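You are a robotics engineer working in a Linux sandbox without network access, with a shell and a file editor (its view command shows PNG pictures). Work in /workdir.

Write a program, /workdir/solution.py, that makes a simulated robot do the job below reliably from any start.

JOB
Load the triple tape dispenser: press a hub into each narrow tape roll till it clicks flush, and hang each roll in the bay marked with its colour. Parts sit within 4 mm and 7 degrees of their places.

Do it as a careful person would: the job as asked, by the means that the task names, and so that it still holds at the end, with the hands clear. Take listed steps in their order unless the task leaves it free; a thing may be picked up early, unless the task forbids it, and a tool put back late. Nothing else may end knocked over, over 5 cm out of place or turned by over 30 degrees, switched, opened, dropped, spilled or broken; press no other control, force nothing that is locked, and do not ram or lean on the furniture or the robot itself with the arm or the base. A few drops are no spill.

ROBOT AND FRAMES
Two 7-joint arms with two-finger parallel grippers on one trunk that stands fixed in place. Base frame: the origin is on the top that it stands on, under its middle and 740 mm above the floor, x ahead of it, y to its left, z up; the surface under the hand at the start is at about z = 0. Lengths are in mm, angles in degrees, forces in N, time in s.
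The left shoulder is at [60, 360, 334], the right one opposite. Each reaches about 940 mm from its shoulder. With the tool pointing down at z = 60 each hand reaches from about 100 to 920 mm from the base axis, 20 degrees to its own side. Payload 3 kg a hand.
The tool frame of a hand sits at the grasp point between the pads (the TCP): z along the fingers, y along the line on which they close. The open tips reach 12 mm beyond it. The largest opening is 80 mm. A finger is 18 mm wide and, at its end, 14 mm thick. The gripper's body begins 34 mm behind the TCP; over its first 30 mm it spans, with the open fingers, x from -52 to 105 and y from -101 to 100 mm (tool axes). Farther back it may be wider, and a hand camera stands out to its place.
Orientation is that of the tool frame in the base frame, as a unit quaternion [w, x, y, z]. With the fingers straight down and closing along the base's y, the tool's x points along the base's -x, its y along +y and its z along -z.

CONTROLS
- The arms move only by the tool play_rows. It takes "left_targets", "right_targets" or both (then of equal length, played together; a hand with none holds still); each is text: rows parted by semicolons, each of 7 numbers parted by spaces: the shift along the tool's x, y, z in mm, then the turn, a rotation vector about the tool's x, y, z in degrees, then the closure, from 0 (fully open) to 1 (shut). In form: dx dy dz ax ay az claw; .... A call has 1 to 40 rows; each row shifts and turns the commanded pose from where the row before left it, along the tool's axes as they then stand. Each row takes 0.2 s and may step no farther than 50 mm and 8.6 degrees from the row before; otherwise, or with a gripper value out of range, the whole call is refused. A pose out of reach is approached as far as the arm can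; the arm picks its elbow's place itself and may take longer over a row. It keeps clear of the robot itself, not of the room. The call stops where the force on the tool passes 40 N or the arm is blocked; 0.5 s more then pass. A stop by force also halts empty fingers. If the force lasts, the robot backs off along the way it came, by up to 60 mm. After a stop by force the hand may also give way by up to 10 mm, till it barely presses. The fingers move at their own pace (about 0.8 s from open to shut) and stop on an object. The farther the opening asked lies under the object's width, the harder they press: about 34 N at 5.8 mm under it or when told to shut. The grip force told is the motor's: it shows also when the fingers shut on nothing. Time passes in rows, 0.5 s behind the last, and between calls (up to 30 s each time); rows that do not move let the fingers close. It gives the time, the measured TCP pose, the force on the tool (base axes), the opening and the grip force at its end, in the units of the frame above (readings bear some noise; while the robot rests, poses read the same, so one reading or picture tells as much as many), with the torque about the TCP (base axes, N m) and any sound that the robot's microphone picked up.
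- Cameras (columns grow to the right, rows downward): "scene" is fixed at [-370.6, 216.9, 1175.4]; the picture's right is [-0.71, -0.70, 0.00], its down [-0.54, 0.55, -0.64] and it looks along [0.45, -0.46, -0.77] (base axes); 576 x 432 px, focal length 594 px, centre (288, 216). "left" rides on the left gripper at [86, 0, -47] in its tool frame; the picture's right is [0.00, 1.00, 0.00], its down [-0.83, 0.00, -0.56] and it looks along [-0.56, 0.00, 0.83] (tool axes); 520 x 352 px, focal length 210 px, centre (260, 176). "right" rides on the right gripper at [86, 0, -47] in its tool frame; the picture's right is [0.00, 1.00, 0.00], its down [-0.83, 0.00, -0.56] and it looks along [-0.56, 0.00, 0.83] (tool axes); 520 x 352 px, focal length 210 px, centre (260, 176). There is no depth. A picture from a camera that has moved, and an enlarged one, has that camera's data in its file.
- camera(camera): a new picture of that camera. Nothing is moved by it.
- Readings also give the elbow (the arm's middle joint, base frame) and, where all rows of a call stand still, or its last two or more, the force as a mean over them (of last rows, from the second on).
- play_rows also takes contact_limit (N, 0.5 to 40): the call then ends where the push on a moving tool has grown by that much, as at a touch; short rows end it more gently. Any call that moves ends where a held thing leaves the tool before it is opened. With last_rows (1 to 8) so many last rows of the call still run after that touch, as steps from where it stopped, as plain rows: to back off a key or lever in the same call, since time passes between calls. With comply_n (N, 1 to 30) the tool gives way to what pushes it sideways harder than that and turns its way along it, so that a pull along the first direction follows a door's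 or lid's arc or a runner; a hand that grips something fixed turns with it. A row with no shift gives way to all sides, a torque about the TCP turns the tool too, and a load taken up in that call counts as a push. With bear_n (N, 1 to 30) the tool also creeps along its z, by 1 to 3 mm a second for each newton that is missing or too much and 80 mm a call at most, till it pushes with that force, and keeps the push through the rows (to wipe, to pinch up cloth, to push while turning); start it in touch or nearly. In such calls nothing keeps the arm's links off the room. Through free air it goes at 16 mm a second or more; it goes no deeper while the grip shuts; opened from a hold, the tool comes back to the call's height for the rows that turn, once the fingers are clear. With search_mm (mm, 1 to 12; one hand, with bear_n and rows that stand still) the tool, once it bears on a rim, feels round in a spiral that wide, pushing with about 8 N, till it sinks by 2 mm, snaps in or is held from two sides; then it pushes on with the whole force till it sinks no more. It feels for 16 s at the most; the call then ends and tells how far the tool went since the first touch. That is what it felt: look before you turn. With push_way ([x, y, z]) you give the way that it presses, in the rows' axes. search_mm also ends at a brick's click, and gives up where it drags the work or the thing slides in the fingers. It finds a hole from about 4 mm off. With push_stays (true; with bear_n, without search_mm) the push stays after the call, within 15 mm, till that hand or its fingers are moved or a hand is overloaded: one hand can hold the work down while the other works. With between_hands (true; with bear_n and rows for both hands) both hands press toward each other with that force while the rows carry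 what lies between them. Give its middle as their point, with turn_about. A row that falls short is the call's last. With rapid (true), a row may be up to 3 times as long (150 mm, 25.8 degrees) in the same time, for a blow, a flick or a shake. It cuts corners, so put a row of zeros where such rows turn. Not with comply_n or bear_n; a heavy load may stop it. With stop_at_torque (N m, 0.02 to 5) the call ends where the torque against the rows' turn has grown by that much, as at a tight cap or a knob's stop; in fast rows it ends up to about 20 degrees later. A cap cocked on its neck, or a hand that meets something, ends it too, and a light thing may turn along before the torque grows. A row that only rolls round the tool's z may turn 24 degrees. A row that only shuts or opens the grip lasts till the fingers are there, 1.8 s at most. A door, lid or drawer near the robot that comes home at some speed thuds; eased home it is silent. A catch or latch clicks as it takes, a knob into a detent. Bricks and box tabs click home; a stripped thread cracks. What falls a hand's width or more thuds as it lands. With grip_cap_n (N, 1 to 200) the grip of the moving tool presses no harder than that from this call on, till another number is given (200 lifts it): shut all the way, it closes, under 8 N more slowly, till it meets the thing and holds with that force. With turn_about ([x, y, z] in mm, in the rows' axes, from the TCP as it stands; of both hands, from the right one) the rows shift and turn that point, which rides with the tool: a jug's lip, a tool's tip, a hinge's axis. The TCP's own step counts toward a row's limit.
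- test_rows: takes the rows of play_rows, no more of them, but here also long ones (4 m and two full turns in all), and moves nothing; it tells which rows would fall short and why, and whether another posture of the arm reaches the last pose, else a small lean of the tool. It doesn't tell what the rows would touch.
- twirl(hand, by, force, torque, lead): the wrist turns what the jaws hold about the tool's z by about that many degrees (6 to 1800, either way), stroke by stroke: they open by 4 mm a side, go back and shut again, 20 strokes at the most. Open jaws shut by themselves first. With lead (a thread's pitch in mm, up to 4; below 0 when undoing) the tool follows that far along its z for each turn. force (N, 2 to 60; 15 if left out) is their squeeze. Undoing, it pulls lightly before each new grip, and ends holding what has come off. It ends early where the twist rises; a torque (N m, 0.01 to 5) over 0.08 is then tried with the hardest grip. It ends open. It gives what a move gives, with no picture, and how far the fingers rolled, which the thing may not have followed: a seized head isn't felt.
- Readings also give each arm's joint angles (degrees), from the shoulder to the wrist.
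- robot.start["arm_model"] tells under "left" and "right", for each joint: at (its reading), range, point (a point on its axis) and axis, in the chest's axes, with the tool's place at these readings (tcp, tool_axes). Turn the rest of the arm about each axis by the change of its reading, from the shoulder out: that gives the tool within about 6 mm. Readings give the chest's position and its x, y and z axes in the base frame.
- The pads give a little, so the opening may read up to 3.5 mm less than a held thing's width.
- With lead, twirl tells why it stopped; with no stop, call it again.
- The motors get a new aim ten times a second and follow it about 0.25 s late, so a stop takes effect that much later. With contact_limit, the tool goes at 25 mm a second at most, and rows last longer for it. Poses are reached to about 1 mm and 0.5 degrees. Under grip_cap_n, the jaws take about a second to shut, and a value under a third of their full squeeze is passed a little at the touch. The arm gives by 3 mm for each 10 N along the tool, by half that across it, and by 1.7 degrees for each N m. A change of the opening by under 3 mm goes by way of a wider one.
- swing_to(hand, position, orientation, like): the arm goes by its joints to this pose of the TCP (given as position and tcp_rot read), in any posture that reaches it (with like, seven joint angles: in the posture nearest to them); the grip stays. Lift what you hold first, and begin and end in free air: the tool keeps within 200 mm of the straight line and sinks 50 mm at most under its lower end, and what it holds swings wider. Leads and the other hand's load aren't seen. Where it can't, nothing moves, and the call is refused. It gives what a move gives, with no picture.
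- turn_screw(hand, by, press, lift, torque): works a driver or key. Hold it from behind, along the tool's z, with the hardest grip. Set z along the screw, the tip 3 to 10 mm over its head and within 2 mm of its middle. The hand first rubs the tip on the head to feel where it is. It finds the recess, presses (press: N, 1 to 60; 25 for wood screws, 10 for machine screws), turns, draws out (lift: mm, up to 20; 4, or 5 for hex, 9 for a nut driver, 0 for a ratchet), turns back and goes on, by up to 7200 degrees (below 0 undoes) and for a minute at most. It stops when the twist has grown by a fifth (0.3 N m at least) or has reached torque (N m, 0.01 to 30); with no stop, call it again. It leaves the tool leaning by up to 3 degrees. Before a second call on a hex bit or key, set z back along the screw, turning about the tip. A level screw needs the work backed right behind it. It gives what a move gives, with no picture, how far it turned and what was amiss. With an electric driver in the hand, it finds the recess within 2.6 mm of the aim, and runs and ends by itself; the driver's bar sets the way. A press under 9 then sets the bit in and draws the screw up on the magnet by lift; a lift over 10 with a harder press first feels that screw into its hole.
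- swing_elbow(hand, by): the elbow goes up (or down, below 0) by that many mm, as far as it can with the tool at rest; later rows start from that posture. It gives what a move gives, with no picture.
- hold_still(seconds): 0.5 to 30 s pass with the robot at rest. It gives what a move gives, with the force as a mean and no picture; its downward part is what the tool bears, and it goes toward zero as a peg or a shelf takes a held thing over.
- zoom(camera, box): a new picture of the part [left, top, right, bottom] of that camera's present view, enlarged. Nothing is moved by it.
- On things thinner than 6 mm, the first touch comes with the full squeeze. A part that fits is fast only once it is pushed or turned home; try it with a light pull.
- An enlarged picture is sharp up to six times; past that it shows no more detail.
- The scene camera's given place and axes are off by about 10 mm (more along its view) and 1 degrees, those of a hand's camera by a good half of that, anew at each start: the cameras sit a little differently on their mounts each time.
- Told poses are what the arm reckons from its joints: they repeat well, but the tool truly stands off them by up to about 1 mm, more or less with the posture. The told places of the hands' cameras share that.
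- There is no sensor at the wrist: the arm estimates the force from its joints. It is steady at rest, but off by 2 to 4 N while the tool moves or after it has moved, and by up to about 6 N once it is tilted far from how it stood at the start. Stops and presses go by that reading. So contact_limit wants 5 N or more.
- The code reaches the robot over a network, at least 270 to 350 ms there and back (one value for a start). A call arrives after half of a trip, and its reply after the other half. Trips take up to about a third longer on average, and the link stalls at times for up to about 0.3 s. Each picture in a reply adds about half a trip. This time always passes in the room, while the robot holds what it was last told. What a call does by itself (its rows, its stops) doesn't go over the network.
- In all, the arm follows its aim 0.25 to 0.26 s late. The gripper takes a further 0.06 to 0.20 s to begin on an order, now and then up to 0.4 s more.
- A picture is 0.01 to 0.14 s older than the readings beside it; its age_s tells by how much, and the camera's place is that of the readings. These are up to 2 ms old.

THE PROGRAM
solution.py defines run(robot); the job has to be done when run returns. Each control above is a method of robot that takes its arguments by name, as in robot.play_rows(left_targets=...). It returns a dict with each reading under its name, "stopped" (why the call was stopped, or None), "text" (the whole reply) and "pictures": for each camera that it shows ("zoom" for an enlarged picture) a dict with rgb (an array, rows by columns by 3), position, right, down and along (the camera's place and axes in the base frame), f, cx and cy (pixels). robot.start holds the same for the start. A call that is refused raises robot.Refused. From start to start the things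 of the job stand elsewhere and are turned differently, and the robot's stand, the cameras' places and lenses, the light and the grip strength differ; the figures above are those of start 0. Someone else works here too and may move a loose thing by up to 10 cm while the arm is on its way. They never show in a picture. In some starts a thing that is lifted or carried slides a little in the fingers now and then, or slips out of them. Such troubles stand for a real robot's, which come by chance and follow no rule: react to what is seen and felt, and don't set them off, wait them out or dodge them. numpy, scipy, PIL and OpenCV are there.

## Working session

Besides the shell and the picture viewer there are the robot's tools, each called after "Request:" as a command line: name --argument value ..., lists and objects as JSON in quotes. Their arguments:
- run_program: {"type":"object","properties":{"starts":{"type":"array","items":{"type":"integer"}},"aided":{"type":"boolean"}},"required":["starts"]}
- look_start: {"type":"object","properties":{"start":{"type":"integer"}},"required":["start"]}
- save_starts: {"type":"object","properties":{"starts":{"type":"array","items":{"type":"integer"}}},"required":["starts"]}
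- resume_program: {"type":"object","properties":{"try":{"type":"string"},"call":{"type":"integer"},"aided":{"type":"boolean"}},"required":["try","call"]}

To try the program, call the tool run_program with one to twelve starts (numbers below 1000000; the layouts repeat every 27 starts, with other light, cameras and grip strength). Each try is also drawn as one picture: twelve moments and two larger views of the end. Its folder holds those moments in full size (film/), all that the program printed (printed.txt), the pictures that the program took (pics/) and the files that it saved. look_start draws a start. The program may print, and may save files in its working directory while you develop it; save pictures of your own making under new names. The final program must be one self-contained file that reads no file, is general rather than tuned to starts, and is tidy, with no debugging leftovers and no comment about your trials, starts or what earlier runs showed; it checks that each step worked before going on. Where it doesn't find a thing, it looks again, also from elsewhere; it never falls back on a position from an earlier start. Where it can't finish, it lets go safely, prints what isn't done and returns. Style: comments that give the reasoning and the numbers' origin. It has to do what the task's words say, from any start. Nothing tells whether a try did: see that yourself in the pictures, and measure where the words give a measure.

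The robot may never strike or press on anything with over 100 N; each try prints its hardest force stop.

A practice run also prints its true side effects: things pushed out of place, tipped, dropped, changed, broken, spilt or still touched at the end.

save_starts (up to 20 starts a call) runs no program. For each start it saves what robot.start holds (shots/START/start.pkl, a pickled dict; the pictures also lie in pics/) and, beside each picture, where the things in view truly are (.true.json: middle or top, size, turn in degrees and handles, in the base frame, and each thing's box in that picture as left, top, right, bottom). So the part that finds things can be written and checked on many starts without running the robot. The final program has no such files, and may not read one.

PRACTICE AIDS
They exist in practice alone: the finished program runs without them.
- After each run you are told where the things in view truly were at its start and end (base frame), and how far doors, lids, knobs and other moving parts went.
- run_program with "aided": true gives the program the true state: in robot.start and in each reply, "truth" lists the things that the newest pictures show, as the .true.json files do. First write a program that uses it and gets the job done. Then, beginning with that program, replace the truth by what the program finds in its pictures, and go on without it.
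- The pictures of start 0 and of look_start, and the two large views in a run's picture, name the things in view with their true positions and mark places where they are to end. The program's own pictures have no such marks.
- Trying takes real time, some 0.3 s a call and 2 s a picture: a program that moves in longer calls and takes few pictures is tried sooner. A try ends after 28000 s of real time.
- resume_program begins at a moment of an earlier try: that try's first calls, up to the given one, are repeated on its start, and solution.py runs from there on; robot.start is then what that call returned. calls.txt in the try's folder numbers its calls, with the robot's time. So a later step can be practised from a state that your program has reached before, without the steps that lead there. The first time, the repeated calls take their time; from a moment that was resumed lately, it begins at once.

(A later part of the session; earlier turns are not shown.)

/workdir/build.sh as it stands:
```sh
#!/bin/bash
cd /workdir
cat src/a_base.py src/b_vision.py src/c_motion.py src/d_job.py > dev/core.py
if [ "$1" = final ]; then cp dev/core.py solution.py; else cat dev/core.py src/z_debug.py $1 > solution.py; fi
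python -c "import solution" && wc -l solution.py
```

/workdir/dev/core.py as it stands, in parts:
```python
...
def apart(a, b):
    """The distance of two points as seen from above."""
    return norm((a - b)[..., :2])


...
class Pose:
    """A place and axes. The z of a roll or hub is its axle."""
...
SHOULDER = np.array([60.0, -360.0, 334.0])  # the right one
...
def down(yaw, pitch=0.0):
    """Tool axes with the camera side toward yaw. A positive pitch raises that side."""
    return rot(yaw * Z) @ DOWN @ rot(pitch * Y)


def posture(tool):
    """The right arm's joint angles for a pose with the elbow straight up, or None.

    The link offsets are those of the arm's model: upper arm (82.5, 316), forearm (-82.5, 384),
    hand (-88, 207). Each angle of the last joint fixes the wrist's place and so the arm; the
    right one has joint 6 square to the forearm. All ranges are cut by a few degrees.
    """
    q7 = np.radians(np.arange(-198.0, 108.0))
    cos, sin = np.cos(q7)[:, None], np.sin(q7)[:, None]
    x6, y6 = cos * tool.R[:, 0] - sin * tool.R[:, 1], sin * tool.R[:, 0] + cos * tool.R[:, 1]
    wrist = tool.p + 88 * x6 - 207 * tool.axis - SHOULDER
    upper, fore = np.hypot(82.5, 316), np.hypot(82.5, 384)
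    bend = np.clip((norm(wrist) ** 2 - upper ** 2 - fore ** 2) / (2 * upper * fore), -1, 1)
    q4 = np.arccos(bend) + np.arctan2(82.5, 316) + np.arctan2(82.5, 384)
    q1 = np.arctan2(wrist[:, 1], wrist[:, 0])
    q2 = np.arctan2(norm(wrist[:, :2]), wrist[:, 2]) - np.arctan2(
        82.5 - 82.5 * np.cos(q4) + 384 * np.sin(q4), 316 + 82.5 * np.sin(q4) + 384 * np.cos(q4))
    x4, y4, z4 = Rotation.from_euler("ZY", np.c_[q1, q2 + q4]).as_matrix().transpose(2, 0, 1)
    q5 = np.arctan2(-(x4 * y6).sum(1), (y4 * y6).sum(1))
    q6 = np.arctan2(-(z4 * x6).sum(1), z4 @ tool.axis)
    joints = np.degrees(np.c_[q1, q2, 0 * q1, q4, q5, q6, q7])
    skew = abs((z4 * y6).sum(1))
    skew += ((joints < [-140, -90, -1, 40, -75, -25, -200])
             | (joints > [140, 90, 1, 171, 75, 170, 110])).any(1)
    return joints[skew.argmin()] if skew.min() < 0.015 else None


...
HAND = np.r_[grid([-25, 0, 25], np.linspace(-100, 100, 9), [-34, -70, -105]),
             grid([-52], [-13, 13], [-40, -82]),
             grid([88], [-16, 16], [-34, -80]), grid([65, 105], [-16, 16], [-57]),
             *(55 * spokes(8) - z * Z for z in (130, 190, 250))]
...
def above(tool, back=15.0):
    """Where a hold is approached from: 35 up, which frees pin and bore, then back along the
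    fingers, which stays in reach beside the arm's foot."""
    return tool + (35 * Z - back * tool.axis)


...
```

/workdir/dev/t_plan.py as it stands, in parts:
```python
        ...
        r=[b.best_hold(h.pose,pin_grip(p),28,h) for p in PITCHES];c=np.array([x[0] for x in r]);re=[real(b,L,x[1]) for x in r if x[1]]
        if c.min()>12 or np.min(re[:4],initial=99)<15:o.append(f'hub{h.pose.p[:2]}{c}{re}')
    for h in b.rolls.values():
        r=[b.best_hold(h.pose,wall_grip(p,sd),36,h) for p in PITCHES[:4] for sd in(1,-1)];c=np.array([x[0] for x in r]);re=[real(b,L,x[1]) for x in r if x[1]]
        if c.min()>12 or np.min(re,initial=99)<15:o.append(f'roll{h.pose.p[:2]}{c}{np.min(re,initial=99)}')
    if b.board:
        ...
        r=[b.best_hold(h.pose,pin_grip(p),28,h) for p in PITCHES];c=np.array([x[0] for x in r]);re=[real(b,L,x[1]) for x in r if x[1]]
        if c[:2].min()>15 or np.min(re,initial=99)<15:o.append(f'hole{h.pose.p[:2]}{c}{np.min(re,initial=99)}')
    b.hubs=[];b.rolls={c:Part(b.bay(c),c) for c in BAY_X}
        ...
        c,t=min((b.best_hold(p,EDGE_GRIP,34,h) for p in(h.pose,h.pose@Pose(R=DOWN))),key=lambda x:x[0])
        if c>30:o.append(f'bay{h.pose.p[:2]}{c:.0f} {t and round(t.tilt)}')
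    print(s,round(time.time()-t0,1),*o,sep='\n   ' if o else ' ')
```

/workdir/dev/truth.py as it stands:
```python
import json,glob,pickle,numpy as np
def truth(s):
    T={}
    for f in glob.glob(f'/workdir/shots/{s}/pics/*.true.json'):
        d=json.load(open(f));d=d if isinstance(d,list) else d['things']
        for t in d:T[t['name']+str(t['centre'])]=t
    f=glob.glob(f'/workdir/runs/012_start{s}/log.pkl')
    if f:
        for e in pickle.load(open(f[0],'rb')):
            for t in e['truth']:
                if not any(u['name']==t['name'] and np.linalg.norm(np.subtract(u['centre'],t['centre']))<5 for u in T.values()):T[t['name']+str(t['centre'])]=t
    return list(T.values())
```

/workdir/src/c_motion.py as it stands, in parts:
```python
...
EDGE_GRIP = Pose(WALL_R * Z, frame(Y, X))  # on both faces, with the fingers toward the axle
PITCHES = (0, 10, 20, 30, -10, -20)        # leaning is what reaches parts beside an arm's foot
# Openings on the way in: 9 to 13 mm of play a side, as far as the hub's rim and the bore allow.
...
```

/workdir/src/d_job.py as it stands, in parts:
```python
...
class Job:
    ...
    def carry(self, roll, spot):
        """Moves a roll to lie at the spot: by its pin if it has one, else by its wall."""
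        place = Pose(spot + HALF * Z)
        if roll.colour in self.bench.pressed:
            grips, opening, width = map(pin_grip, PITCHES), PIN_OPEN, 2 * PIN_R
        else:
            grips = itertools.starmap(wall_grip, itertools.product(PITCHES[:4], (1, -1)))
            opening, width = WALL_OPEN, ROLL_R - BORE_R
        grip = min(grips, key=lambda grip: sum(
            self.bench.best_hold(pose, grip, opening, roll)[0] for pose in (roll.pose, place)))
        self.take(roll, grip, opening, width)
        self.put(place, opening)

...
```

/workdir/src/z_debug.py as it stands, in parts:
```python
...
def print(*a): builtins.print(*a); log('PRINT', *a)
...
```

```bash
cd /workdir && wc -l src/* && sed -i 's/^PITCHES = (0, 10, 20, 30, -10, -20)    /PITCHES = (0, 10, 20, 30, 40, -10, -20)/' src/c_motion.py && sed -i 's/PITCHES\[:4\]/PITCHES[:5]/' src/d_job.py dev/t_plan.py && sed -i 's/if c.min()>12 or np.min(re\[:4\],initial=99)<15/if c.min()>16/; s/if c.min()>12 or np.min(re,initial=99)<15/if c.min()>16/; s/if c\[:2\].min()>15 or np.min(re,initial=99)<15/if c.min()>16/; s/if c>30:/if c>40:/' dev/t_plan.py && python dev/t_plan.py | tr -s '\n ' ' '
```

```text
  117 src/a_base.py
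  356 src/b_vision.py
  170 src/c_motion.py
  599 src/d_job.py
   67 src/z_debug.py
 1309 total
0 1.9 1 1.9 2 2.2 3 2.1 hub[151. 250.][inf inf inf inf inf 30.][(219, 61)] roll[ 144. -208.][inf inf inf inf inf inf inf inf inf inf]99.0 hole[ 237. -318.][inf inf inf inf inf inf]99.0 4 1.3 5 2.1 6 1.9 7 2.1 8 2.5 9 1.8 hole[ 134. -519.][inf inf inf inf inf inf]99.0 10 1.4 11 1.5 12 1.9 13 1.8 hub[ 96. -170.][inf inf inf inf inf inf][] 14 2.3 15 2.0 16 1.9 17 1.9 hub[ 71. -174.][inf inf inf inf inf inf][] hole[ 226. -460.][inf inf inf inf inf inf]99.0 18 2.4 hub[201. 313.][inf inf inf inf 32. 17.][(228, 32), (207, 25)] 19 2.4 roll[ 184. -243.][inf inf inf inf inf inf inf inf inf inf]99.0 20 2.2 21 2.0 22 1.8 23 1.6 24 1.8 25 2.5 roll[ 220. -288.][inf inf inf inf inf inf inf inf inf inf]99.0 26 2.1 roll[ 219. -303.][inf inf inf inf inf inf inf inf inf inf]99.0 
```

```bash
cd /workdir && cat > dev/t.py <<'E'
import sys;sys.path.insert(0,'dev')
src=open('dev/core.py').read().replace('90, 1, 171,','90, 1, 190,');exec(src)
for r in(160,175,190,210):
  for p in(20,30,40,50):
    t=Pose([60+r,-360,43],down(180,p));f=lambda t:(lambda q:None if q is None else int(round(q[3])))(posture(t))
    print(r,p,[f(x) for x in(t,t+15*Z,t+30*Z,above(t),above(t,100))],[round(apart(x(HAND),SHOULDER).min()) for x in(t,above(t))])
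E
python dev/t.py; grep -n "fall short" runs/*/printed.txt | cut -c1-260 | head -20
```

```text
160 20 [183, 184, 185, 184, 177] [82, 87]
160 30 [176, 177, 178, 177, 169] [99, 106]
160 40 [170, 170, 171, 170, 160] [116, 125]
160 50 [163, 163, 164, 163, 151] [130, 142]
175 20 [180, 181, 182, 182, 175] [97, 102]
175 30 [174, 175, 175, 174, 166] [114, 121]
175 40 [167, 168, 168, 167, 157] [130, 140]
175 50 [160, 161, 161, 160, 149] [145, 157]
190 20 [178, 179, 179, 179, 172] [112, 117]
190 30 [171, 172, 173, 172, 163] [129, 136]
190 40 [164, 165, 166, 164, 155] [145, 155]
190 50 [158, 158, 159, 157, 146] [160, 172]
210 20 [175, 175, 176, 176, 169] [132, 137]
210 30 [168, 169, 169, 168, 160] [148, 156]
210 40 [161, 162, 162, 161, 151] [165, 175]
210 50 [154, 155, 155, 154, 142] [180, 192]
runs/007_start0/printed.txt:24:3 {'stopped': None, 'text': 'right hand would fall short: row 2, 3 (row 2: the arm would meet the other arm; short by 29.0 mm and 5.0 degrees; no clear posture reaches the last pose from here)', 'right hand would fall short': 'ro
runs/007_start0/printed.txt:25:3 {'stopped': None, 'text': 'right hand would fall short: row 2, 3 (row 2: the arm would meet the other arm; short by 27.0 mm and 5.0 degrees; no clear posture reaches the last pose from here; it does with the tool turned by [21.
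runs/007_start0/printed.txt:26:2 {'stopped': None, 'text': "right hand would fall short: row 1, 2 (row 1: the arm would meet the robot's body; short by 42.0 mm and 8.0 degrees; another posture of the arm reaches the last pose)", 'right hand would fall short': 
runs/007_start0/printed.txt:28:4 {'stopped': None, 'text': "right hand would fall short: row 4 (row 4: the arm would meet the robot's body; short by 89.0 mm and 0.0 degrees; another posture of the arm reaches the last pose)", 'right hand would fall short': "ro
runs/007_start0/printed.txt:29:4 {'stopped': None, 'text': "right hand would fall short: row 2, 3, 4 (row 2: the arm would meet the robot's body; short by 59.0 mm and 26.0 degrees; no clear posture reaches the last pose from here; it does with the tool turned 
runs/007_start21/printed.txt:24:3 {'stopped': None, 'text': 'right hand would fall short: row 2, 3 (row 2: the arm would meet the other arm; short by 39.0 mm and 6.0 degrees; no clear posture reaches the last pose from here)', 'right hand would fall short': 'r
runs/007_start21/printed.txt:25:3 {'stopped': None, 'text': 'right hand would fall short: row 2, 3 (row 2: the arm would meet the other arm; short by 30.0 mm and 5.0 degrees; no clear posture reaches the last pose from here; it does with the tool turned by [21
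runs/007_start21/printed.txt:26:2 {'stopped': None, 'text': "right hand would fall short: row 1, 2 (row 1: the arm would meet the robot's body; short by 42.0 mm and 8.0 degrees; another posture of the arm reaches the last pose)", 'right hand would fall short':
runs/007_start21/printed.txt:28:4 {'stopped': None, 'text': "right hand would fall short: row 4 (row 4: the arm would meet the robot's body; short by 100.0 mm and 0.0 degrees; another posture of the arm reaches the last pose)", 'right hand would fall short': "
runs/007_start21/printed.txt:29:4 {'stopped': None, 'text': "right hand would fall short: row 2, 3, 4 (row 2: the arm would meet the robot's body; short by 57.0 mm and 25.0 degrees; no clear posture reaches the last pose from here; it does with the tool turned
runs/007_start3/printed.txt:24:3 {'stopped': None, 'text': 'right hand would fall short: row 2, 3 (row 2: the arm would meet the other arm; short by 61.0 mm and 10.0 degrees; no clear posture reaches the last pose from here)', 'right hand would fall short': 'r
runs/007_start3/printed.txt:25:3 {'stopped': None, 'text': 'right hand would fall short: row 2, 3 (row 2: the arm would meet the other arm; short by 42.0 mm and 7.0 degrees; no clear posture reaches the last pose from here; it does with the tool turned by [21.
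runs/007_start3/printed.txt:26:2 {'stopped': None, 'text': 'right hand would fall short: row 1, 2 (row 1: joint 2, 4 at its end (1 is at the shoulder); short by 16.0 mm and 3.0 degrees; another posture of the arm reaches the last pose)', 'right hand would fall
runs/007_start3/printed.txt:29:4 {'stopped': None, 'text': 'right hand would fall short: row 2, 3, 4 (row 2: joint 2, 4 at its end (1 is at the shoulder); short by 26.0 mm and 11.0 degrees; no clear posture reaches the last pose from here; it does with the too
runs/007_start5/printed.txt:24:3 {'stopped': None, 'text': 'right hand would fall short: row 2, 3 (row 2: the arm would meet the other arm; short by 62.0 mm and 10.0 degrees; no clear posture reaches the last pose from here)', 'right hand would fall short': 'r
runs/007_start5/printed.txt:25:3 {'stopped': None, 'text': 'right hand would fall short: row 2, 3 (row 2: the arm would meet the other arm; short by 42.0 mm and 7.0 degrees; no clear posture reaches the last pose from here; it does with the tool turned by [21.
runs/007_start5/printed.txt:26:2 {'stopped': None, 'text': 'right hand would fall short: row 1, 2 (row 1: joint 2, 4 at its end (1 is at the shoulder); short by 18.0 mm and 3.0 degrees; another posture of the arm reaches the last pose)', 'right hand would fall
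runs/007_start5/printed.txt:29:4 {'stopped': None, 'text': 'right hand would fall short: row 2, 3, 4 (row 2: joint 2, 4 at its end (1 is at the shoulder); short by 26.0 mm and 11.0 degrees; no clear posture reaches the last pose from here; it does with the too
runs/008_start5/printed.txt:9:TEST 4 right hand would fall short: row 4 (row 4: the arm would meet the robot's body; short by 3.0 mm and 0.0 degrees; no clear posture reaches the last pose from here; it does with the tool turned by [2.0, 15.0, 3.0] degrees abo
runs/008_start5/printed.txt:22:TEST 4 right hand would fall short: row 4 (row 4: the arm would meet the robot's body; short by 16.0 mm and 0.0 degrees; no clear posture reaches the last pose from here; it does with the tool turned by [-2.0, 14.0, 4.0] degrees 
```

```bash
cd /workdir && sed -i 's/^PITCHES = .*/PITCHES = (0, 10, 20, 30, 40, -10, -20)    # leaning reaches the parts beside an arm'"'"'s foot/' src/c_motion.py && ./build.sh && python dev/t_plan.py | tr -s '\n ' ' '
```

```text
1309 solution.py
0 2.3 1 2.2 2 2.5 3 2.5 hub[151. 250.][inf inf inf inf inf inf 30.][(219, 61)] roll[ 144. -208.][inf inf inf inf inf inf inf inf 20. 21.]99 hole[ 237. -318.][inf inf inf inf 18. inf inf]99 4 1.6 5 2.6 6 2.2 7 2.4 8 2.8 9 2.1 hole[ 134. -519.][inf inf inf inf 19. inf inf]99 10 1.6 11 1.7 12 2.3 13 2.0 hub[ 96. -170.][inf inf inf inf inf inf inf][] 14 2.6 15 2.4 16 2.2 17 2.1 hub[ 71. -174.][inf inf inf inf 21. inf inf][(326, 116)] hole[ 226. -460.][inf inf inf inf 17. inf inf]99 18 2.8 hub[201. 313.][inf inf inf inf 43. 32. 17.][(211, 13), (228, 32), (207, 25)] 19 2.6 roll[ 184. -243.][inf inf inf inf inf inf inf inf 19. 19.]99 20 2.5 21 2.4 22 2.1 23 1.9 24 2.1 25 2.7 roll[ 220. -288.][inf inf inf inf inf inf inf inf 17. 18.]99 26 2.4 roll[ 219. -303.][inf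 inf inf inf inf inf inf inf 34. 19.]99 
```

Request:
run_program --starts '[2]' --aided true

```text
start 2: the program ran to its end; ended at 59 s after 25 calls; force stops 0; side effects: none; picture: runs/013_start2/film.png
truly, at the start (base frame, mm): triple tape dispenser middle [268.0, 19.0, 46.0], turned -87.0 degrees; narrow red tape roll middle [465.0, -282.0, 24.0], turned 6.0 degrees; narrow green tape roll middle [330.0, -408.0, 20.0], turned -56.0 degrees; narrow yellow tape roll middle [288.0, -182.0, 24.0], turned -162.0 degrees; tape hub middle [257.0, 318.0, 24.0], turned 78.0 degrees; tape hub middle [337.0, 245.0, 24.0], turned 78.0 degrees; tape hub middle [234.0, 212.0, 24.0], turned 78.0 degrees; tape loading leaflet middle [614.0, 30.0, 133.0], turned -90.0 degrees; steel roller middle [300.0, 413.0, 23.0], turned 90.0 degrees; tape roll board middle [357.0, -243.0, 6.0], turned -82.0 degrees; hub board middle [292.0, 255.0, 6.0], turned -102.0 degrees; steel roller middle [300.0, 475.0, 23.0], turned 90.0 degrees; roller board middle [300.0, 475.0, 7.0], turned -90.0 degrees; rubber roller middle [300.0, 537.0, 23.0], turned 90.0 degrees
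truly, at the end (base frame, mm): triple tape dispenser middle [268.0, 19.0, 46.0], turned -87.0 degrees; narrow red tape roll middle [465.0, -282.0, 24.0], turned 6.0 degrees; narrow green tape roll middle [330.0, -408.0, 20.0], turned -56.0 degrees; narrow yellow tape roll middle [288.0, -182.0, 24.0], turned -162.0 degrees; tape hub middle [257.0, 318.0, 24.0], turned 78.0 degrees; tape hub middle [337.0, 245.0, 24.0], turned 78.0 degrees; tape hub middle [234.0, 212.0, 24.0], turned 78.0 degrees; hub board middle [292.0, 255.0, 6.0], turned -102.0 degrees; steel roller middle [300.0, 413.0, 23.0], turned 90.0 degrees; steel roller middle [300.0, 475.0, 23.0], turned 90.0 degrees; roller board middle [300.0, 475.0, 7.0], turned -90.0 degrees; rubber roller middle [300.0, 537.0, 23.0], turned 90.0 degrees; tape loading leaflet middle [614.0, 30.0, 133.0], turned -90.0 degrees
~~^^^^^
  File "solution.py", line 1239, in run
    job.survey(job.begin())
    ~~~~~~~~~~^^^^^^^^^^^^^
  File "solution.py", line 1288, in g
    log('>', n, *map(_fmt, a)); r = f(self, *a, **k)
                                    ~^^^^^^^^^^^^^^^
  File "solution.py", line 927, in survey
    views.append(self.look_over(x, middle + y))
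                 ~~~~~~~~~~~~~~^^^^^^^^^^^^^^^
  File "solution.py", line 880, in look_over
    self.travel(self.bench.within_reach(tool))
    ~~~~~~~~~~~^^^^^^^^^^^^^^^^^^^^^^^^^^^^^^^
  File "solution.py", line 863, in travel
    arm.go(*self.bench.way(arm.pose, goal, arm.opening, self.held, self.grip))
    ~~~~~~^^^^^^^^^^^^^^^^^^^^^^^^^^^^^^^^^^^^^^^^^^^^^^^^^^^^^^^^^^^^^^^^^^^^
  File "solution.py", line 602, in go
    raise Setback(f"the {self.side} hand did not get there ({self.stopped})")
<run_path>.Setback: the right hand did not get there (None)
```

```bash
cd /workdir && cat runs/013_start2/log.txt | cut -c1-250; sed -n 60,75p src/d_job.py
```

```text
   1 go play l t0.9 cpu0.0 [499.7, 330.2, 349.5] F [0, 0, -1] op 80.0 q [3, -19, 0, 136, 0, 63, 4] 
   2 go play r t1.9 cpu0.0 [512.9, -164.6, 373.2] F [0, 0, 0] op 80.0 q [17, -11, 6, 125, 1, 66, 22] 
   3 go play l t4.2 cpu0.0 [349.7, 250.0, 549.8] F [-1, -2, 0] op 80.0 q [8, -42, 8, 124, 5, 98, 14] 
   4 begin swin l t6.1 cpu0.0 [328.1, 171.8, 894.6] F [-2, 0, -2] op 80.0 q [34, -45, 0, 100, 1, 60, 0] 
   5 go play r t8.6 cpu0.0 [330.7, -40.2, 320.1] F [0, -2, 0] op 80.0 q [31, -2, 18, 121, 0, 92, -1] 
   6 camera
      TRUE triple tape dispenser [268.0, 19.0, 46.0] -87.0 0
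      TRUE narrow red tape roll [465.0, -282.0, 24.0] 6.0 0
      TRUE narrow green tape roll [330.0, -408.0, 20.0] -56.0 8
      TRUE narrow yellow tape roll [288.0, -182.0, 24.0] -162.0 0
      TRUE tape hub [257.0, 318.0, 24.0] 78.0 0
      TRUE tape hub [337.0, 245.0, 24.0] 78.0 0
      TRUE tape hub [234.0, 212.0, 24.0] 78.0 0
      TRUE tape roll board [357.0, -243.0, 6.0] -82.0 0
      TRUE hub board [292.0, 255.0, 6.0] -102.0 0
   7 go play r t11.9 cpu0.1 [428.6, -310.7, 320.0] F [-1, 0, 1] op 80.0 q [10, -10, -2, 130, 0, 91, 0] 
   8 camera
   9 go play r t16.5 cpu0.5 [185.4, 5.0, 198.5] F [-1, -1, 1] op 80.0 q [34, -19, 40, 157, 18, 39, 67] 
   10 travel swin r t18.6 cpu0.0 [185.2, 4.6, 200.2] F [0, -1, 1] op 80.0 q [69, -15, 2, 158, 1, 37, 79] 
   11 camera
   12 go play r t22.7 cpu0.1 [185.2, 4.7, 199.9] F [0, 0, 1] op 80.0 q [80, -15, -10, 157, -4, 38, -2] 
   13 camera
   14 go play r t26.8 cpu0.1 [185.5, 4.9, 199.8] F [-1, 0, 2] op 80.0 q [92, -16, -22, 157, -10, 38, -83] 
   15 camera
   16 go play r t31.0 cpu0.1 [185.4, 4.5, 200.1] F [0, -1, 1] op 80.0 q [105, -18, -36, 157, -17, 39, -163] 
   17 travel swin r t33.1 cpu0.0 [185.0, 4.8, 200.4] F [1, 0, 2] op 80.0 q [71, -15, 0, 157, 0, 38, -175] 
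   18 camera
CAL [5.56, 4.15, -0.18, -0.19, 0.53, -0.25] [-0.7 -0.6  0.6]
> survey [V,V]
   19 go play r t43.6 cpu1.1 [318.2, -191.2, 291.3] F [-1, -1, 1] op 80.0 q [17, -30, 23, 151, -3, 76, -38] 
   20 go play r t46.9 cpu0.0 [329.2, -251.6, 318.5] F [2, 0, 0] op 80.0 q [3, -26, 18, 144, 5, 91, -7] 
   21 camera
   22 go play r t52.1 cpu1.2 [339.2, 79.0, 318.3] F [0, -2, 1] op 80.0 q [24, 19, 38, 98, -8, 98, 7] 
   23 travel swin r t54.3 cpu0.0 [339.6, 79.3, 319.9] F [-1, 0, 0] op 80.0 q [58, 15, 0, 98, 0, 97, 0] 
   24 camera
> gather {}
> place_dispenser V P[268.7  19.5   0.1]t0.0
      fit place_dispenser 1 marks_outline [P[268.6  19.5   0. ]t0.0,1.00]
< place_dispenser = None grip None
< gather = [a hub] grip None
   25 go play r t59.2 cpu1.5 [304.6, 254.2, 319.8] F [-1, -1, 0] op 80.0 q [67, 58, 5, 28, -4, 124, 1] 
PRINT ~~^^^^^
  File "solution.py", line 1239, in run
    job.survey(job.begin())
    ~~~~~~~~~~^^^^^^^^^^^^^
  File "solution.py", line 1288, in g
    log('>', n, *map(_fmt, a)); r = f(self, *a, **k)
                                    ~^^^^^^^^^^^^^^^
  File "solution.py", line 927, in survey
    views.append(self.look_over(x, middle + y))
                 ~~~~~~~~~~~~~~^^^^^^^^^^^^^^^
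  File "solution.py", line 880, in look_over
    self.travel(self.bench.within_reach(tool))
    ~~~~~~~~~~~^^^^^^^^^^^^^^^^^^^^^^^^^^^^^^^
  File "solution.py", line 863, in travel
    arm.go(*self.bench.way(arm.pose, goal, arm.opening, self.held, self.grip))
    ~~~~~~^^^^^^^^^^^^^^^^^^^^^^^^^^^^^^^^^^^^^^^^^^^^^^^^^^^^^^^^^^^^^^^^^^^^
  File "solution.py", line 602, in go
    raise Setback(f"the {self.side} hand did not get there ({self.stopped})")
<run_path>.Setback: the right hand did not get there (None)

        y = y - self.dispenser.p[1] if self.dispenser else 0 * y
        leaflet = np.minimum.reduce([x - 440 - 0.45 * z, 285 - z, y + 330])
        return np.maximum(np.maximum(leaflet, -560 - y), 0).mean()

    def room(self, tool, opening, part=None):
        """The hand's least distance to anything; the fingers may touch the given part."""
        hull = tool(HAND)
        return min(self.gap(hull, [part]), hull[:, 2].min() - BOARD_Z,
                   self.gap(tool(finger_points(opening)), [part]))

    def best_hold(self, place, grip, opening, part):
        """The best tool pose that has the part at this place in this grip, and its cost.

        Rolls and hubs are round, so the hand is free to turn about their axle.
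        """
        best = (np.inf, None)
```

```bash
cd /workdir && cat build.sh && wc -l src/* && cat src/a_base.py src/b_vision.py
```

```text
#!/bin/bash
cd /workdir
cat src/a_base.py src/b_vision.py src/c_motion.py src/d_job.py > dev/core.py
if [ "$1" = final ]; then cp dev/core.py solution.py; else cat dev/core.py src/z_debug.py $1 > solution.py; fi
python -c "import solution" && wc -l solution.py
  117 src/a_base.py
  356 src/b_vision.py
  170 src/c_motion.py
  599 src/d_job.py
   67 src/z_debug.py
 1309 total
"""Loads the triple tape dispenser.

The right hand and its camera do the work:
1. look over the bench and calibrate the camera's mount on what it sees;
2. lay each roll over a hole of the roll board, as the hub's pin stands out of the roll;
3. take a hub by its pin and press it in till it snaps;
4. stand the roll on its edge (the left hand holds it for the change of grip) and lower it
   into the bay of its colour.
Every step begins with a close look and ends with a check. The next step is always chosen from
what was seen last, so a thing that was moved or slipped is found again and dealt with anew.

Lengths are in mm, angles in degrees, forces in N.
"""
import contextlib
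import copy
import itertools

import cv2
import numpy as np
from scipy.optimize import least_squares
from scipy.spatial.transform import Rotation

X, Y, Z = np.eye(3)

# Sizes of the parts, as measured in calibrated pictures.
ROLL_R, TAPE_R, BORE_R = 54.0, 41.5, 38.0  # outside, border of tape and cardboard core, bore
WALL_R = (ROLL_R + BORE_R) / 2
HALF = 12.0                                # half the width of a roll and of a hub's drum
HUB_R = 37.5
ROLL_CHAMFER, HUB_CHAMFER = (0.7, 0.7), (1.7, 4.0)  # radial and axial, at both ends
PIN_R, PIN_HALF = 5.0, 21.0
BOARD_HALF, BOARD_Z, HOLE_R = np.array([130.0, 122.0]), 12.0, 15.0
HOLES = np.array([[-70.0, -60.6, BOARD_Z], [70.0, -60.6, BOARD_Z], [0.0, 60.6, BOARD_Z]])
# The dispenser, in its own frame: x across the bays, y from the cutter to the back, z up.
BAY_X = {"red": -50.0, "green": 0.0, "yellow": 50.0}
DISPENSER_HALF = np.array([78.0, 105.0])
MARK_Y, MARK_Z, MARK_HALF = -86.0, 93.0, np.array([15.6, 10.7])
BAY_HALF, WALL_Z = 14.0, 90.0
SLOT_Y, AXLE_Z = 35.0, 70.0

# The hand's camera in the tool frame (columns: right, down, along), from the robot's data.
CAMERA_AT = np.array([86.0, 0.0, -47.0])
CAMERA_AXES = np.array([[0.0, -0.827, -0.5622], [1.0, 0.0, 0.0], [0.0, -0.5622, 0.827]])


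class Setback(Exception):
    """A step did not work; the bench has to be looked at again."""


# ---------------------------------------------------------------------------------- geometry

def norm(v):
    return np.linalg.norm(v, axis=-1)


def unit(v):
    return v / norm(v)[..., None]


def rot(v):
    return Rotation.from_rotvec(v, degrees=True).as_matrix()


def rotvec(R):
    return Rotation.from_matrix(R).as_rotvec(degrees=True)


def bearing(v):
    return np.degrees(np.arctan2(v[1], v[0]))


def apart(a, b):
    """The distance of two points as seen from above."""
    return norm((a - b)[..., :2])


def frame(z, x):
    """Axes with this z, and with x as near to the given one as can be."""
    z = unit(z)
    x = unit(x - z * (x @ z))
    return np.c_[x, np.cross(z, x), z]


def spokes(n):
    angle = np.linspace(0, 2 * np.pi, n, endpoint=False)
    return np.c_[np.cos(angle), np.sin(angle), np.zeros(n)]


class Pose:
    """A place and axes. The z of a roll or hub is its axle."""

    def __init__(self, p=(0, 0, 0), R=np.eye(3)):
        self.p, self.R = np.array(p, float), np.array(R, float)

    def __matmul__(self, other):
        return Pose(self.p + self.R @ other.p, self.R @ other.R)

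    def __add__(self, shift):
        return Pose(self.p + shift, self.R)

    def __call__(self, points):
        return np.asarray(points) @ self.R.T + self.p

    def local(self, points):
        return (points - self.p) @ self.R

    def inverse(self):
        return Pose(-self.p @ self.R, self.R.T)

    @property
    def axis(self):
        return self.R[:, 2]

    @property
    def tilt(self):
        return np.degrees(np.arccos(min(1.0, abs(self.R[2, 2]))))


# ------------------------------------------------------------------------------------ vision

# Hue range and least saturation after white balance. Wood lies at a hue of 29 to 36.
HUES = {"red": (-15, 14, 0.25), "green": (115, 160, 0.2), "yellow": (35.5, 52, 0.35),
        "blue": (215, 245, 0.3), "wood": (22, 40, 0.15)}


class View:
    """A picture of the right hand's camera, with its geometry and its colour contrasts."""

    def __init__(self, picture, tcp, opening):
        self.told = Pose(picture["position"],
                         np.c_[picture["right"], picture["down"], picture["along"]])
        self.f = picture["f"]
        self.centre = np.array([picture["cx"], picture["cy"]]) - 0.5
        self.opening = opening
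        self.blockers = []  # rolls and hubs that hide what is behind them: (pose, radius)
        self.correct(np.zeros(6), np.zeros(3))
        self.offset = self.tool.p - tcp.p

        # Bench, walls and robot are grey, which gives the white balance.
        rgb = cv2.GaussianBlur(picture["rgb"].astype(np.float32), (0, 0), 0.7)
        grey = rgb[(np.ptp(rgb, axis=2) < 0.22 * rgb.max(2)) & (rgb.max(2) > 35)]
        if len(grey) > 500:
            rgb /= np.median(grey / grey.mean(1, keepdims=True), axis=0)
        hue, saturation, value = cv2.split(cv2.cvtColor(rgb, cv2.COLOR_RGB2HSV))
        hue = (hue + 60) % 360 - 60
        self.mask = {name: np.float32((hue > low) & (hue < high) & (saturation > least))
                     for name, (low, high, least) in HUES.items()}
        self.mask["grey"] = np.float32(saturation < 0.12)

        # Each contrast is high on its part and lower on what borders it. They are scaled so
        # that a clear edge steps by 0.1 or more.
        r, g, b = cv2.split(rgb)

        def excess(one, other):
            return (one - other) / (one + other + 20)

        self.contrast = {"red": excess(r, g), "green": excess(g, np.maximum(r, b)),
                         "yellow": excess(np.minimum(r, g), b), "dark": -value / 120,
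                         "light": rgb.min(2) / 120, "warm": (np.maximum(r, g) - b) / 120,
                         "cold": (b - r) / 120}

    def correct(self, mount, offset):
        """Puts the camera where the calibration says it is."""
        self.eye = (self.told + -offset) @ Pose(mount[:3], rot(mount[3:]))
        self.tool = (self.told + -offset) @ Pose(CAMERA_AT, CAMERA_AXES).inverse()

    def pixel(self, points):
        d = self.eye.local(points)
        return self.centre + self.f * d[..., :2] / np.maximum(d[..., 2:], 1)

    def ground(self, pixels, z):
        """The points at height z that these pixels show."""
        d = (np.asarray(pixels) - self.centre) / self.f @ self.eye.R[:, :2].T + self.eye.axis
        return self.eye.p + d * (z - self.eye.p[2]) / np.minimum(d[..., 2:], -1e-3)

    def shows(self, points):
        """Which points lie in the picture, and not behind the hand or a blocker."""
        seen = (abs(self.pixel(points) - self.centre) < self.centre - 3).all(-1)
        seen &= ~behind_hand(self.tool.local(self.eye.p), self.tool.local(points), self.opening)
        for pose, radius in self.blockers:
            seen &= ~behind_drum(pose.local(self.eye.p), pose.local(points), radius + 2)
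        return seen

    def past(self, blockers):
        """The same view, less what these parts hide."""
        view = copy.copy(self)
        view.blockers = list(blockers)
        return view

    def moved(self, tool):
        """The view's geometry as it would be with the tool at another pose."""
        view = copy.copy(self)
        view.tool, view.eye = tool, tool @ self.tool.inverse() @ self.eye
        return view

    def plan(self, image, z, step):
        """The image as seen from straight above: points at height z, values, visibility."""
        # Beyond 55 degrees from the vertical, parts are too foreshortened to be known.
        reach = 1.45 * (self.eye.p[2] - z)
        x, y = np.mgrid[-reach:reach:step, -reach:reach:step]
        points = np.dstack([x + self.eye.p[0], y + self.eye.p[1], np.full_like(x, z)])
        return points, sample(image, self.pixel(points)), np.float32(self.shows(points))


def behind_hand(eye, points, opening):
    """Which points (tool frame) the fingers or the gripper's body hide from the eye."""
    hidden = np.zeros(points.shape[:-1], bool)
    ray = points - eye
    for side in (10.0, -10.0):  # the lines of sight are cut with both sides of the fingers
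        share = (side - eye[0]) / np.minimum(ray[..., 0], -1e-6)
        y, z = abs(eye[1] + share * ray[..., 1]) - opening / 2, eye[2] + share * ray[..., 2]
        finger = (z < 14) & (y > -1) & (y < 17 + np.clip(3 - z, 0, 25))
        hidden |= (share < 1) & (finger | (z < -28))
    return hidden


def behind_drum(eye, points, radius):
    """Which points a roll or hub hides from the eye, all in its own frame."""
    ray = points - eye + 1e-6
    cuts = (np.array([-HALF - 1, HALF + 1]) - eye[2]) / ray[..., 2:]
    first, last = np.maximum(cuts.min(-1), 0), np.minimum(cuts.max(-1), 1)
    nearest = np.clip(-(ray[..., :2] @ eye[:2]) / norm(ray[..., :2]) ** 2, first, last)
    return (first < last) & (norm(eye[:2] + nearest[..., None] * ray[..., :2]) < radius)


def sample(image, pixels):
    pixels = np.float32(np.clip(pixels, -9, 9999))
    rows = pixels if pixels.ndim == 3 else pixels[None]
    values = cv2.remap(image, rows[..., 0], rows[..., 1], cv2.INTER_CUBIC,
                       borderMode=cv2.BORDER_REPLICATE)
    return values.reshape(pixels.shape[:-1])


def annulus(inner, outer, step):
    n = int(outer / step)
    radius = step * np.hypot(*np.mgrid[-n:n + 1, -n:n + 1])
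    return np.uint8((radius >= inner) & (radius <= outer))


def mean_in(values, kernel):
    return cv2.filter2D(values, -1, np.float32(kernel) / kernel.sum())


def peaks(points, score, least, spacing, most):
    found = []
    while len(found) < most and score.max() > least:
        found.append(points[np.unravel_index(score.argmax(), score.shape)])
        score = np.where(apart(points, found[-1]) < spacing, least, score)
    return found


# An outline is a list of edges in a part's own frame, as seen from an eye in that frame. An
# edge is (contrast, points, directions along it, directions in which the contrast falls).

def circle(contrast, radius, z, falls=1, n=48):
    out = spokes(n)
    return contrast, out * radius + z * Z, np.cross(Z, out), out * falls


def silhouette(contrast, eye, radius, chamfer):
    """The outline of a chamfered drum: the rims between a visible and a hidden surface."""
    upper = np.array([[0, HALF], [radius - chamfer[0], HALF], [radius, HALF - chamfer[1]]])
    profile = np.r_[upper, upper[::-1] * [1, -1]]
    out = spokes(64)
    normals = [dr * Z - dz * out for dr, dz in unit(np.diff(profile, axis=0))]
    edges = []
    for (r, z), above, below in zip(profile[1:], normals, normals[1:]):
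        points = out * r + z * Z
        keep = (above * (eye - points)).sum(1) * (below * (eye - points)).sum(1) < 0
        edges.append((contrast, points[keep], np.cross(Z, out[keep]), (above + below)[keep]))
    if norm(eye[:2]) > max(1.2 * radius, 0.6 * abs(eye[2])):  # the side's two limbs show
        for turn in np.degrees(np.arccos(radius / norm(eye[:2]))) * np.array([1, -1]):
            limb = rot((bearing(eye) + turn) * Z)[:, 0]
            edges.append(line(contrast, radius * limb, 7 * Z, limb))
    return edges


def roll_outline(colour):
    def outline(eye):
        edges = silhouette(colour, eye, ROLL_R, ROLL_CHAMFER)
        if abs(eye[2]) - HALF > 0.3 * norm(eye):  # the face is seen well enough
            edges.append(circle(colour, TAPE_R, np.sign(eye[2]) * HALF, falls=-1, n=64))
        return edges
    return outline


def pin_outline(eye):
    return [circle("light", PIN_R, np.sign(eye[2]) * PIN_HALF, n=20)]


def hub_outline(eye):
    return silhouette("dark", eye, HUB_R, HUB_CHAMFER) + pin_outline(eye)


def hole_outline(eye):
    return [circle("cold", HOLE_R, 0.0, n=32)]


def board_outline(eye):
    contrast, points, along, falls = hole_outline(eye)[0]
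    edges = [(contrast, points + hole, along, falls) for hole in HOLES]
    across, lengthwise = BOARD_HALF[0] * X, BOARD_HALF[1] * Y
    for side in (1, -1):
        edges.append(line("cold", BOARD_Z * Z + side * across, 0.9 * lengthwise, -side * X, 24))
        edges.append(line("cold", BOARD_Z * Z + side * lengthwise, 0.9 * across, -side * Y, 24))
    return edges


def line(contrast, middle, half, falls, n=8):
    points = middle + np.linspace(-1, 1, n)[:, None] * half
    return contrast, points, np.tile(unit(half), (n, 1)), np.tile(falls, (n, 1))


def marks_outline(eye):
    edges = []
    for x, side in itertools.product(BAY_X.values(), (1, -1)):
        middle = np.array([x, MARK_Y, MARK_Z])
        across, along = MARK_HALF[0] * X, MARK_HALF[1] * Y
        edges.append(line("warm", middle + side * across, 0.7 * along, side * X))
        edges.append(line("warm", middle + side * along, 0.7 * across, side * Y))
    return edges


def find_edges(view, pose, outline, reach):
    """Seeks the steepest fall of contrast within reach (pixels) across each outline point.

    Gives the visible points, their edges' pixels, the normals there and which were found.
    """
    steps = np.arange(-reach - 1, reach + 1.01, 0.5)
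    parts = [(np.zeros((0, 3)), np.zeros((0, 2)), np.zeros((0, 2)), np.zeros(0, bool))]
    for contrast, points, along, falls in outline(pose.local(view.eye.p)):
        seen = view.shows(pose(points))
        if not seen.any():
            continue
        points, along, falls = points[seen], along[seen], falls[seen]
        pixels = view.pixel(pose(points))
        normal = unit(view.pixel(pose(points + 0.1 * along)) - pixels)[:, ::-1] * [-1, 1]
        outward = view.pixel(pose(points + 0.1 * falls)) - pixels
        normal *= np.sign((outward * normal).sum(1))[:, None]
        profile = sample(view.contrast[contrast],
                         pixels[:, None] + normal[:, None] * steps[:, None])
        fall = profile[:, :-2] - profile[:, 2:]
        k = fall[:, 1:-1].argmax(1) + 1
        before, peak, after = (fall[np.arange(len(k)), k + i] for i in (-1, 0, 1))
        found = (peak > 0.015) & (peak >= before) & (peak >= after)
        vertex = 0.25 * (before - after) / np.minimum(before - 2 * peak + after, -1e-6)
        parts.append((points, pixels + normal * (steps[k + 1] + vertex)[:, None], normal, found))
    return [np.concatenate(column) for column in zip(*parts)]


# How far a fit may move a part from its first guess: shifts along and turns about its axes.
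FLAT = np.array([50, 50, 0, 0, 0, 0])
FLAT_TURN = np.array([50, 50, 0, 0, 0, 20])
FREE = np.array([50, 50, 5, 10, 10, 0])


def fit(views, guess, outline, freedom, reaches=(6, 4, 2.5, 1.5)):
    """Lays a part's outline onto the edges in the views.

    Gives its pose and the share of the visible outline that lies within a pixel of an edge.
    """
    def moved(x):
        return guess @ Pose((x * freedom)[:3], rot((x * freedom)[3:]))

    def misses(x):
        pose = moved(x)
        return np.concatenate([((view.pixel(pose(points)) - pixels) * normal).sum(1)[found]
                               for view, (points, pixels, normal, found) in zip(views, edges)])

    x = np.zeros(6)
    for reach in reaches:
        edges = [find_edges(view, moved(x), outline, reach) for view in views]
        if sum(edge[3].sum() for edge in edges) < 15:
            return guess, 0.0
        x = least_squares(lambda x: np.r_[misses(x), 0.5 * x], x, loss="cauchy",
                          f_scale=reach / 4, max_nfev=15).x
    return moved(x), (abs(misses(x)) < 1).sum() / sum(len(edge[3]) for edge in edges)


def share_of(view, colour, points):
    """The share of the visible points that have this colour."""
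    points = points[view.shows(points)]
    return sample(view.mask[colour], view.pixel(points)).mean() if len(points) else 0.0


def lying_roll(view, colour):
    """The pose of this roll if it lies on a face in the view: a coloured ring of its size."""
    step = 3.0
    points, values, seen = view.plan(view.contrast[colour], BOARD_Z + 2 * HALF, step)
    values = np.maximum(values, 0) * seen

    def level(inner, outer):
        kernel = annulus(inner, outer, step)
        return mean_in(values, kernel) / np.maximum(mean_in(seen, kernel), 0.6)

    score = level(TAPE_R + 2, ROLL_R - 2) - np.maximum(level(24, 36), level(64, 72))
    for top in peaks(points, score, 0.03, 40, 3):
        pose, support = fit([view], Pose(top - HALF * Z), roll_outline(colour), FREE)
        face = pose(spokes(36) * (TAPE_R + ROLL_R) / 2 + HALF * Z)
        if support > 0.65 and view.shows(face).mean() > 0.6 and share_of(view, colour, face) > 0.5:
            return pose
    return None


def standing_hubs(view):
    """The hubs that show their pin's end: a light dot of 10 mm amid a black disc."""
    step = 1.5
    points, light, seen = view.plan(view.contrast["light"], 2 * PIN_HALF + 1.5, step)
    value = -sample(view.contrast["dark"], view.pixel(points))
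    dot = mean_in(light, annulus(0, 3.5, step))
    around = cv2.dilate(cv2.blur(value, (3, 3)), annulus(12, 17, step))
    hubs = []
    for top in peaks(points, seen * dot / (around + 0.08), 1.15, 30, 8):
        pose, support = fit([view], Pose(top - PIN_HALF * Z), hub_outline, FREE, (5, 3, 2, 1.5))
        if support > 0.65 and view.shows(pose(spokes(24) * HUB_R)).mean() > 0.6:
            hubs.append(pose)
    return hubs


def roll_board(views):
    """The roll board's pose: where its shape covers the most wood and the least bench."""
    step = 5.0
    x, y = np.mgrid[-100:700:step, -1000:500:step]
    points = np.dstack([x, y, np.full_like(x, BOARD_Z)])
    votes, weights = np.zeros_like(x), np.zeros_like(x)
    for view in views:
        pixels = view.pixel(points)
        weight = view.shows(points) * (unit(view.eye.p - points)[..., 2] > 0.55)
        votes += weight * (sample(view.mask["wood"], pixels) - sample(view.mask["grey"], pixels))
        weights += weight
    votes = np.float32(votes / np.maximum(weights, 1))
    u, v = step * np.mgrid[-37:38, -37:38]
    best = (0.0, None)
    for yaw in range(0, 360, 3):
        local = np.dstack([u, v, 0 * u]) @ rot(yaw * Z)
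        shape = np.float32((abs(local[..., :2]) < BOARD_HALF).all(-1))
        # The holes count fourfold, as they alone tell the board from its half turn.
        shape[apart(local[:, :, None], HOLES).min(-1) < HOLE_R] = -4
        score = cv2.filter2D(votes, -1, shape / (shape > 0).sum(), borderType=cv2.BORDER_CONSTANT)
        if score.max() > best[0]:
            middle = points[np.unravel_index(score.argmax(), score.shape)]
            best = (score.max(), Pose(middle - BOARD_Z * Z, rot(yaw * Z)))
    if best[0] < 0.3:
        return None
    pose, support = fit(views, best[1], board_outline, FLAT_TURN)
    return pose if support > 0.5 else None


def colour_marks(view, colour):
    """The middles of patches of a mark's size that are framed in blue."""
    count, labels, stats, _ = cv2.connectedComponentsWithStats(np.uint8(view.mask[colour]))
    for label in range(1, count):
        if 25 < stats[label, cv2.CC_STAT_AREA] < 9000:
            patch = np.uint8(labels == label)
            border = cv2.dilate(patch, np.ones((11, 11))) > cv2.dilate(patch, np.ones((5, 5)))
            points = view.ground(np.argwhere(patch)[:, ::-1], MARK_Z)
            middle, size, _ = cv2.minAreaRect(np.float32(points[:, :2]))
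            fits = 22 < max(size) < 38 and 13 < min(size) < 29
            if fits and view.mask["blue"][border].mean() > 0.3:
                yield np.array([*middle, 0.0])


def dispenser_in(view):
    """The dispenser's pose, from its row of three marks. The leaflet's are half the size."""
    for red, green, yellow in itertools.product(*(colour_marks(view, c) for c in BAY_X)):
        if abs(norm(yellow - red) - 100) < 12 and norm((red + yellow) / 2 - green) < 4:
            guess = Pose(green, frame(Z, yellow - red)) @ Pose(-MARK_Y * Y)
            # The height is left free at first, as the camera may not be calibrated yet.
            pose, support = fit([view], guess, marks_outline, FLAT_TURN + [0, 0, 20, 0, 0, 0])
            if support > 0.8:
                return pose
    return None
```

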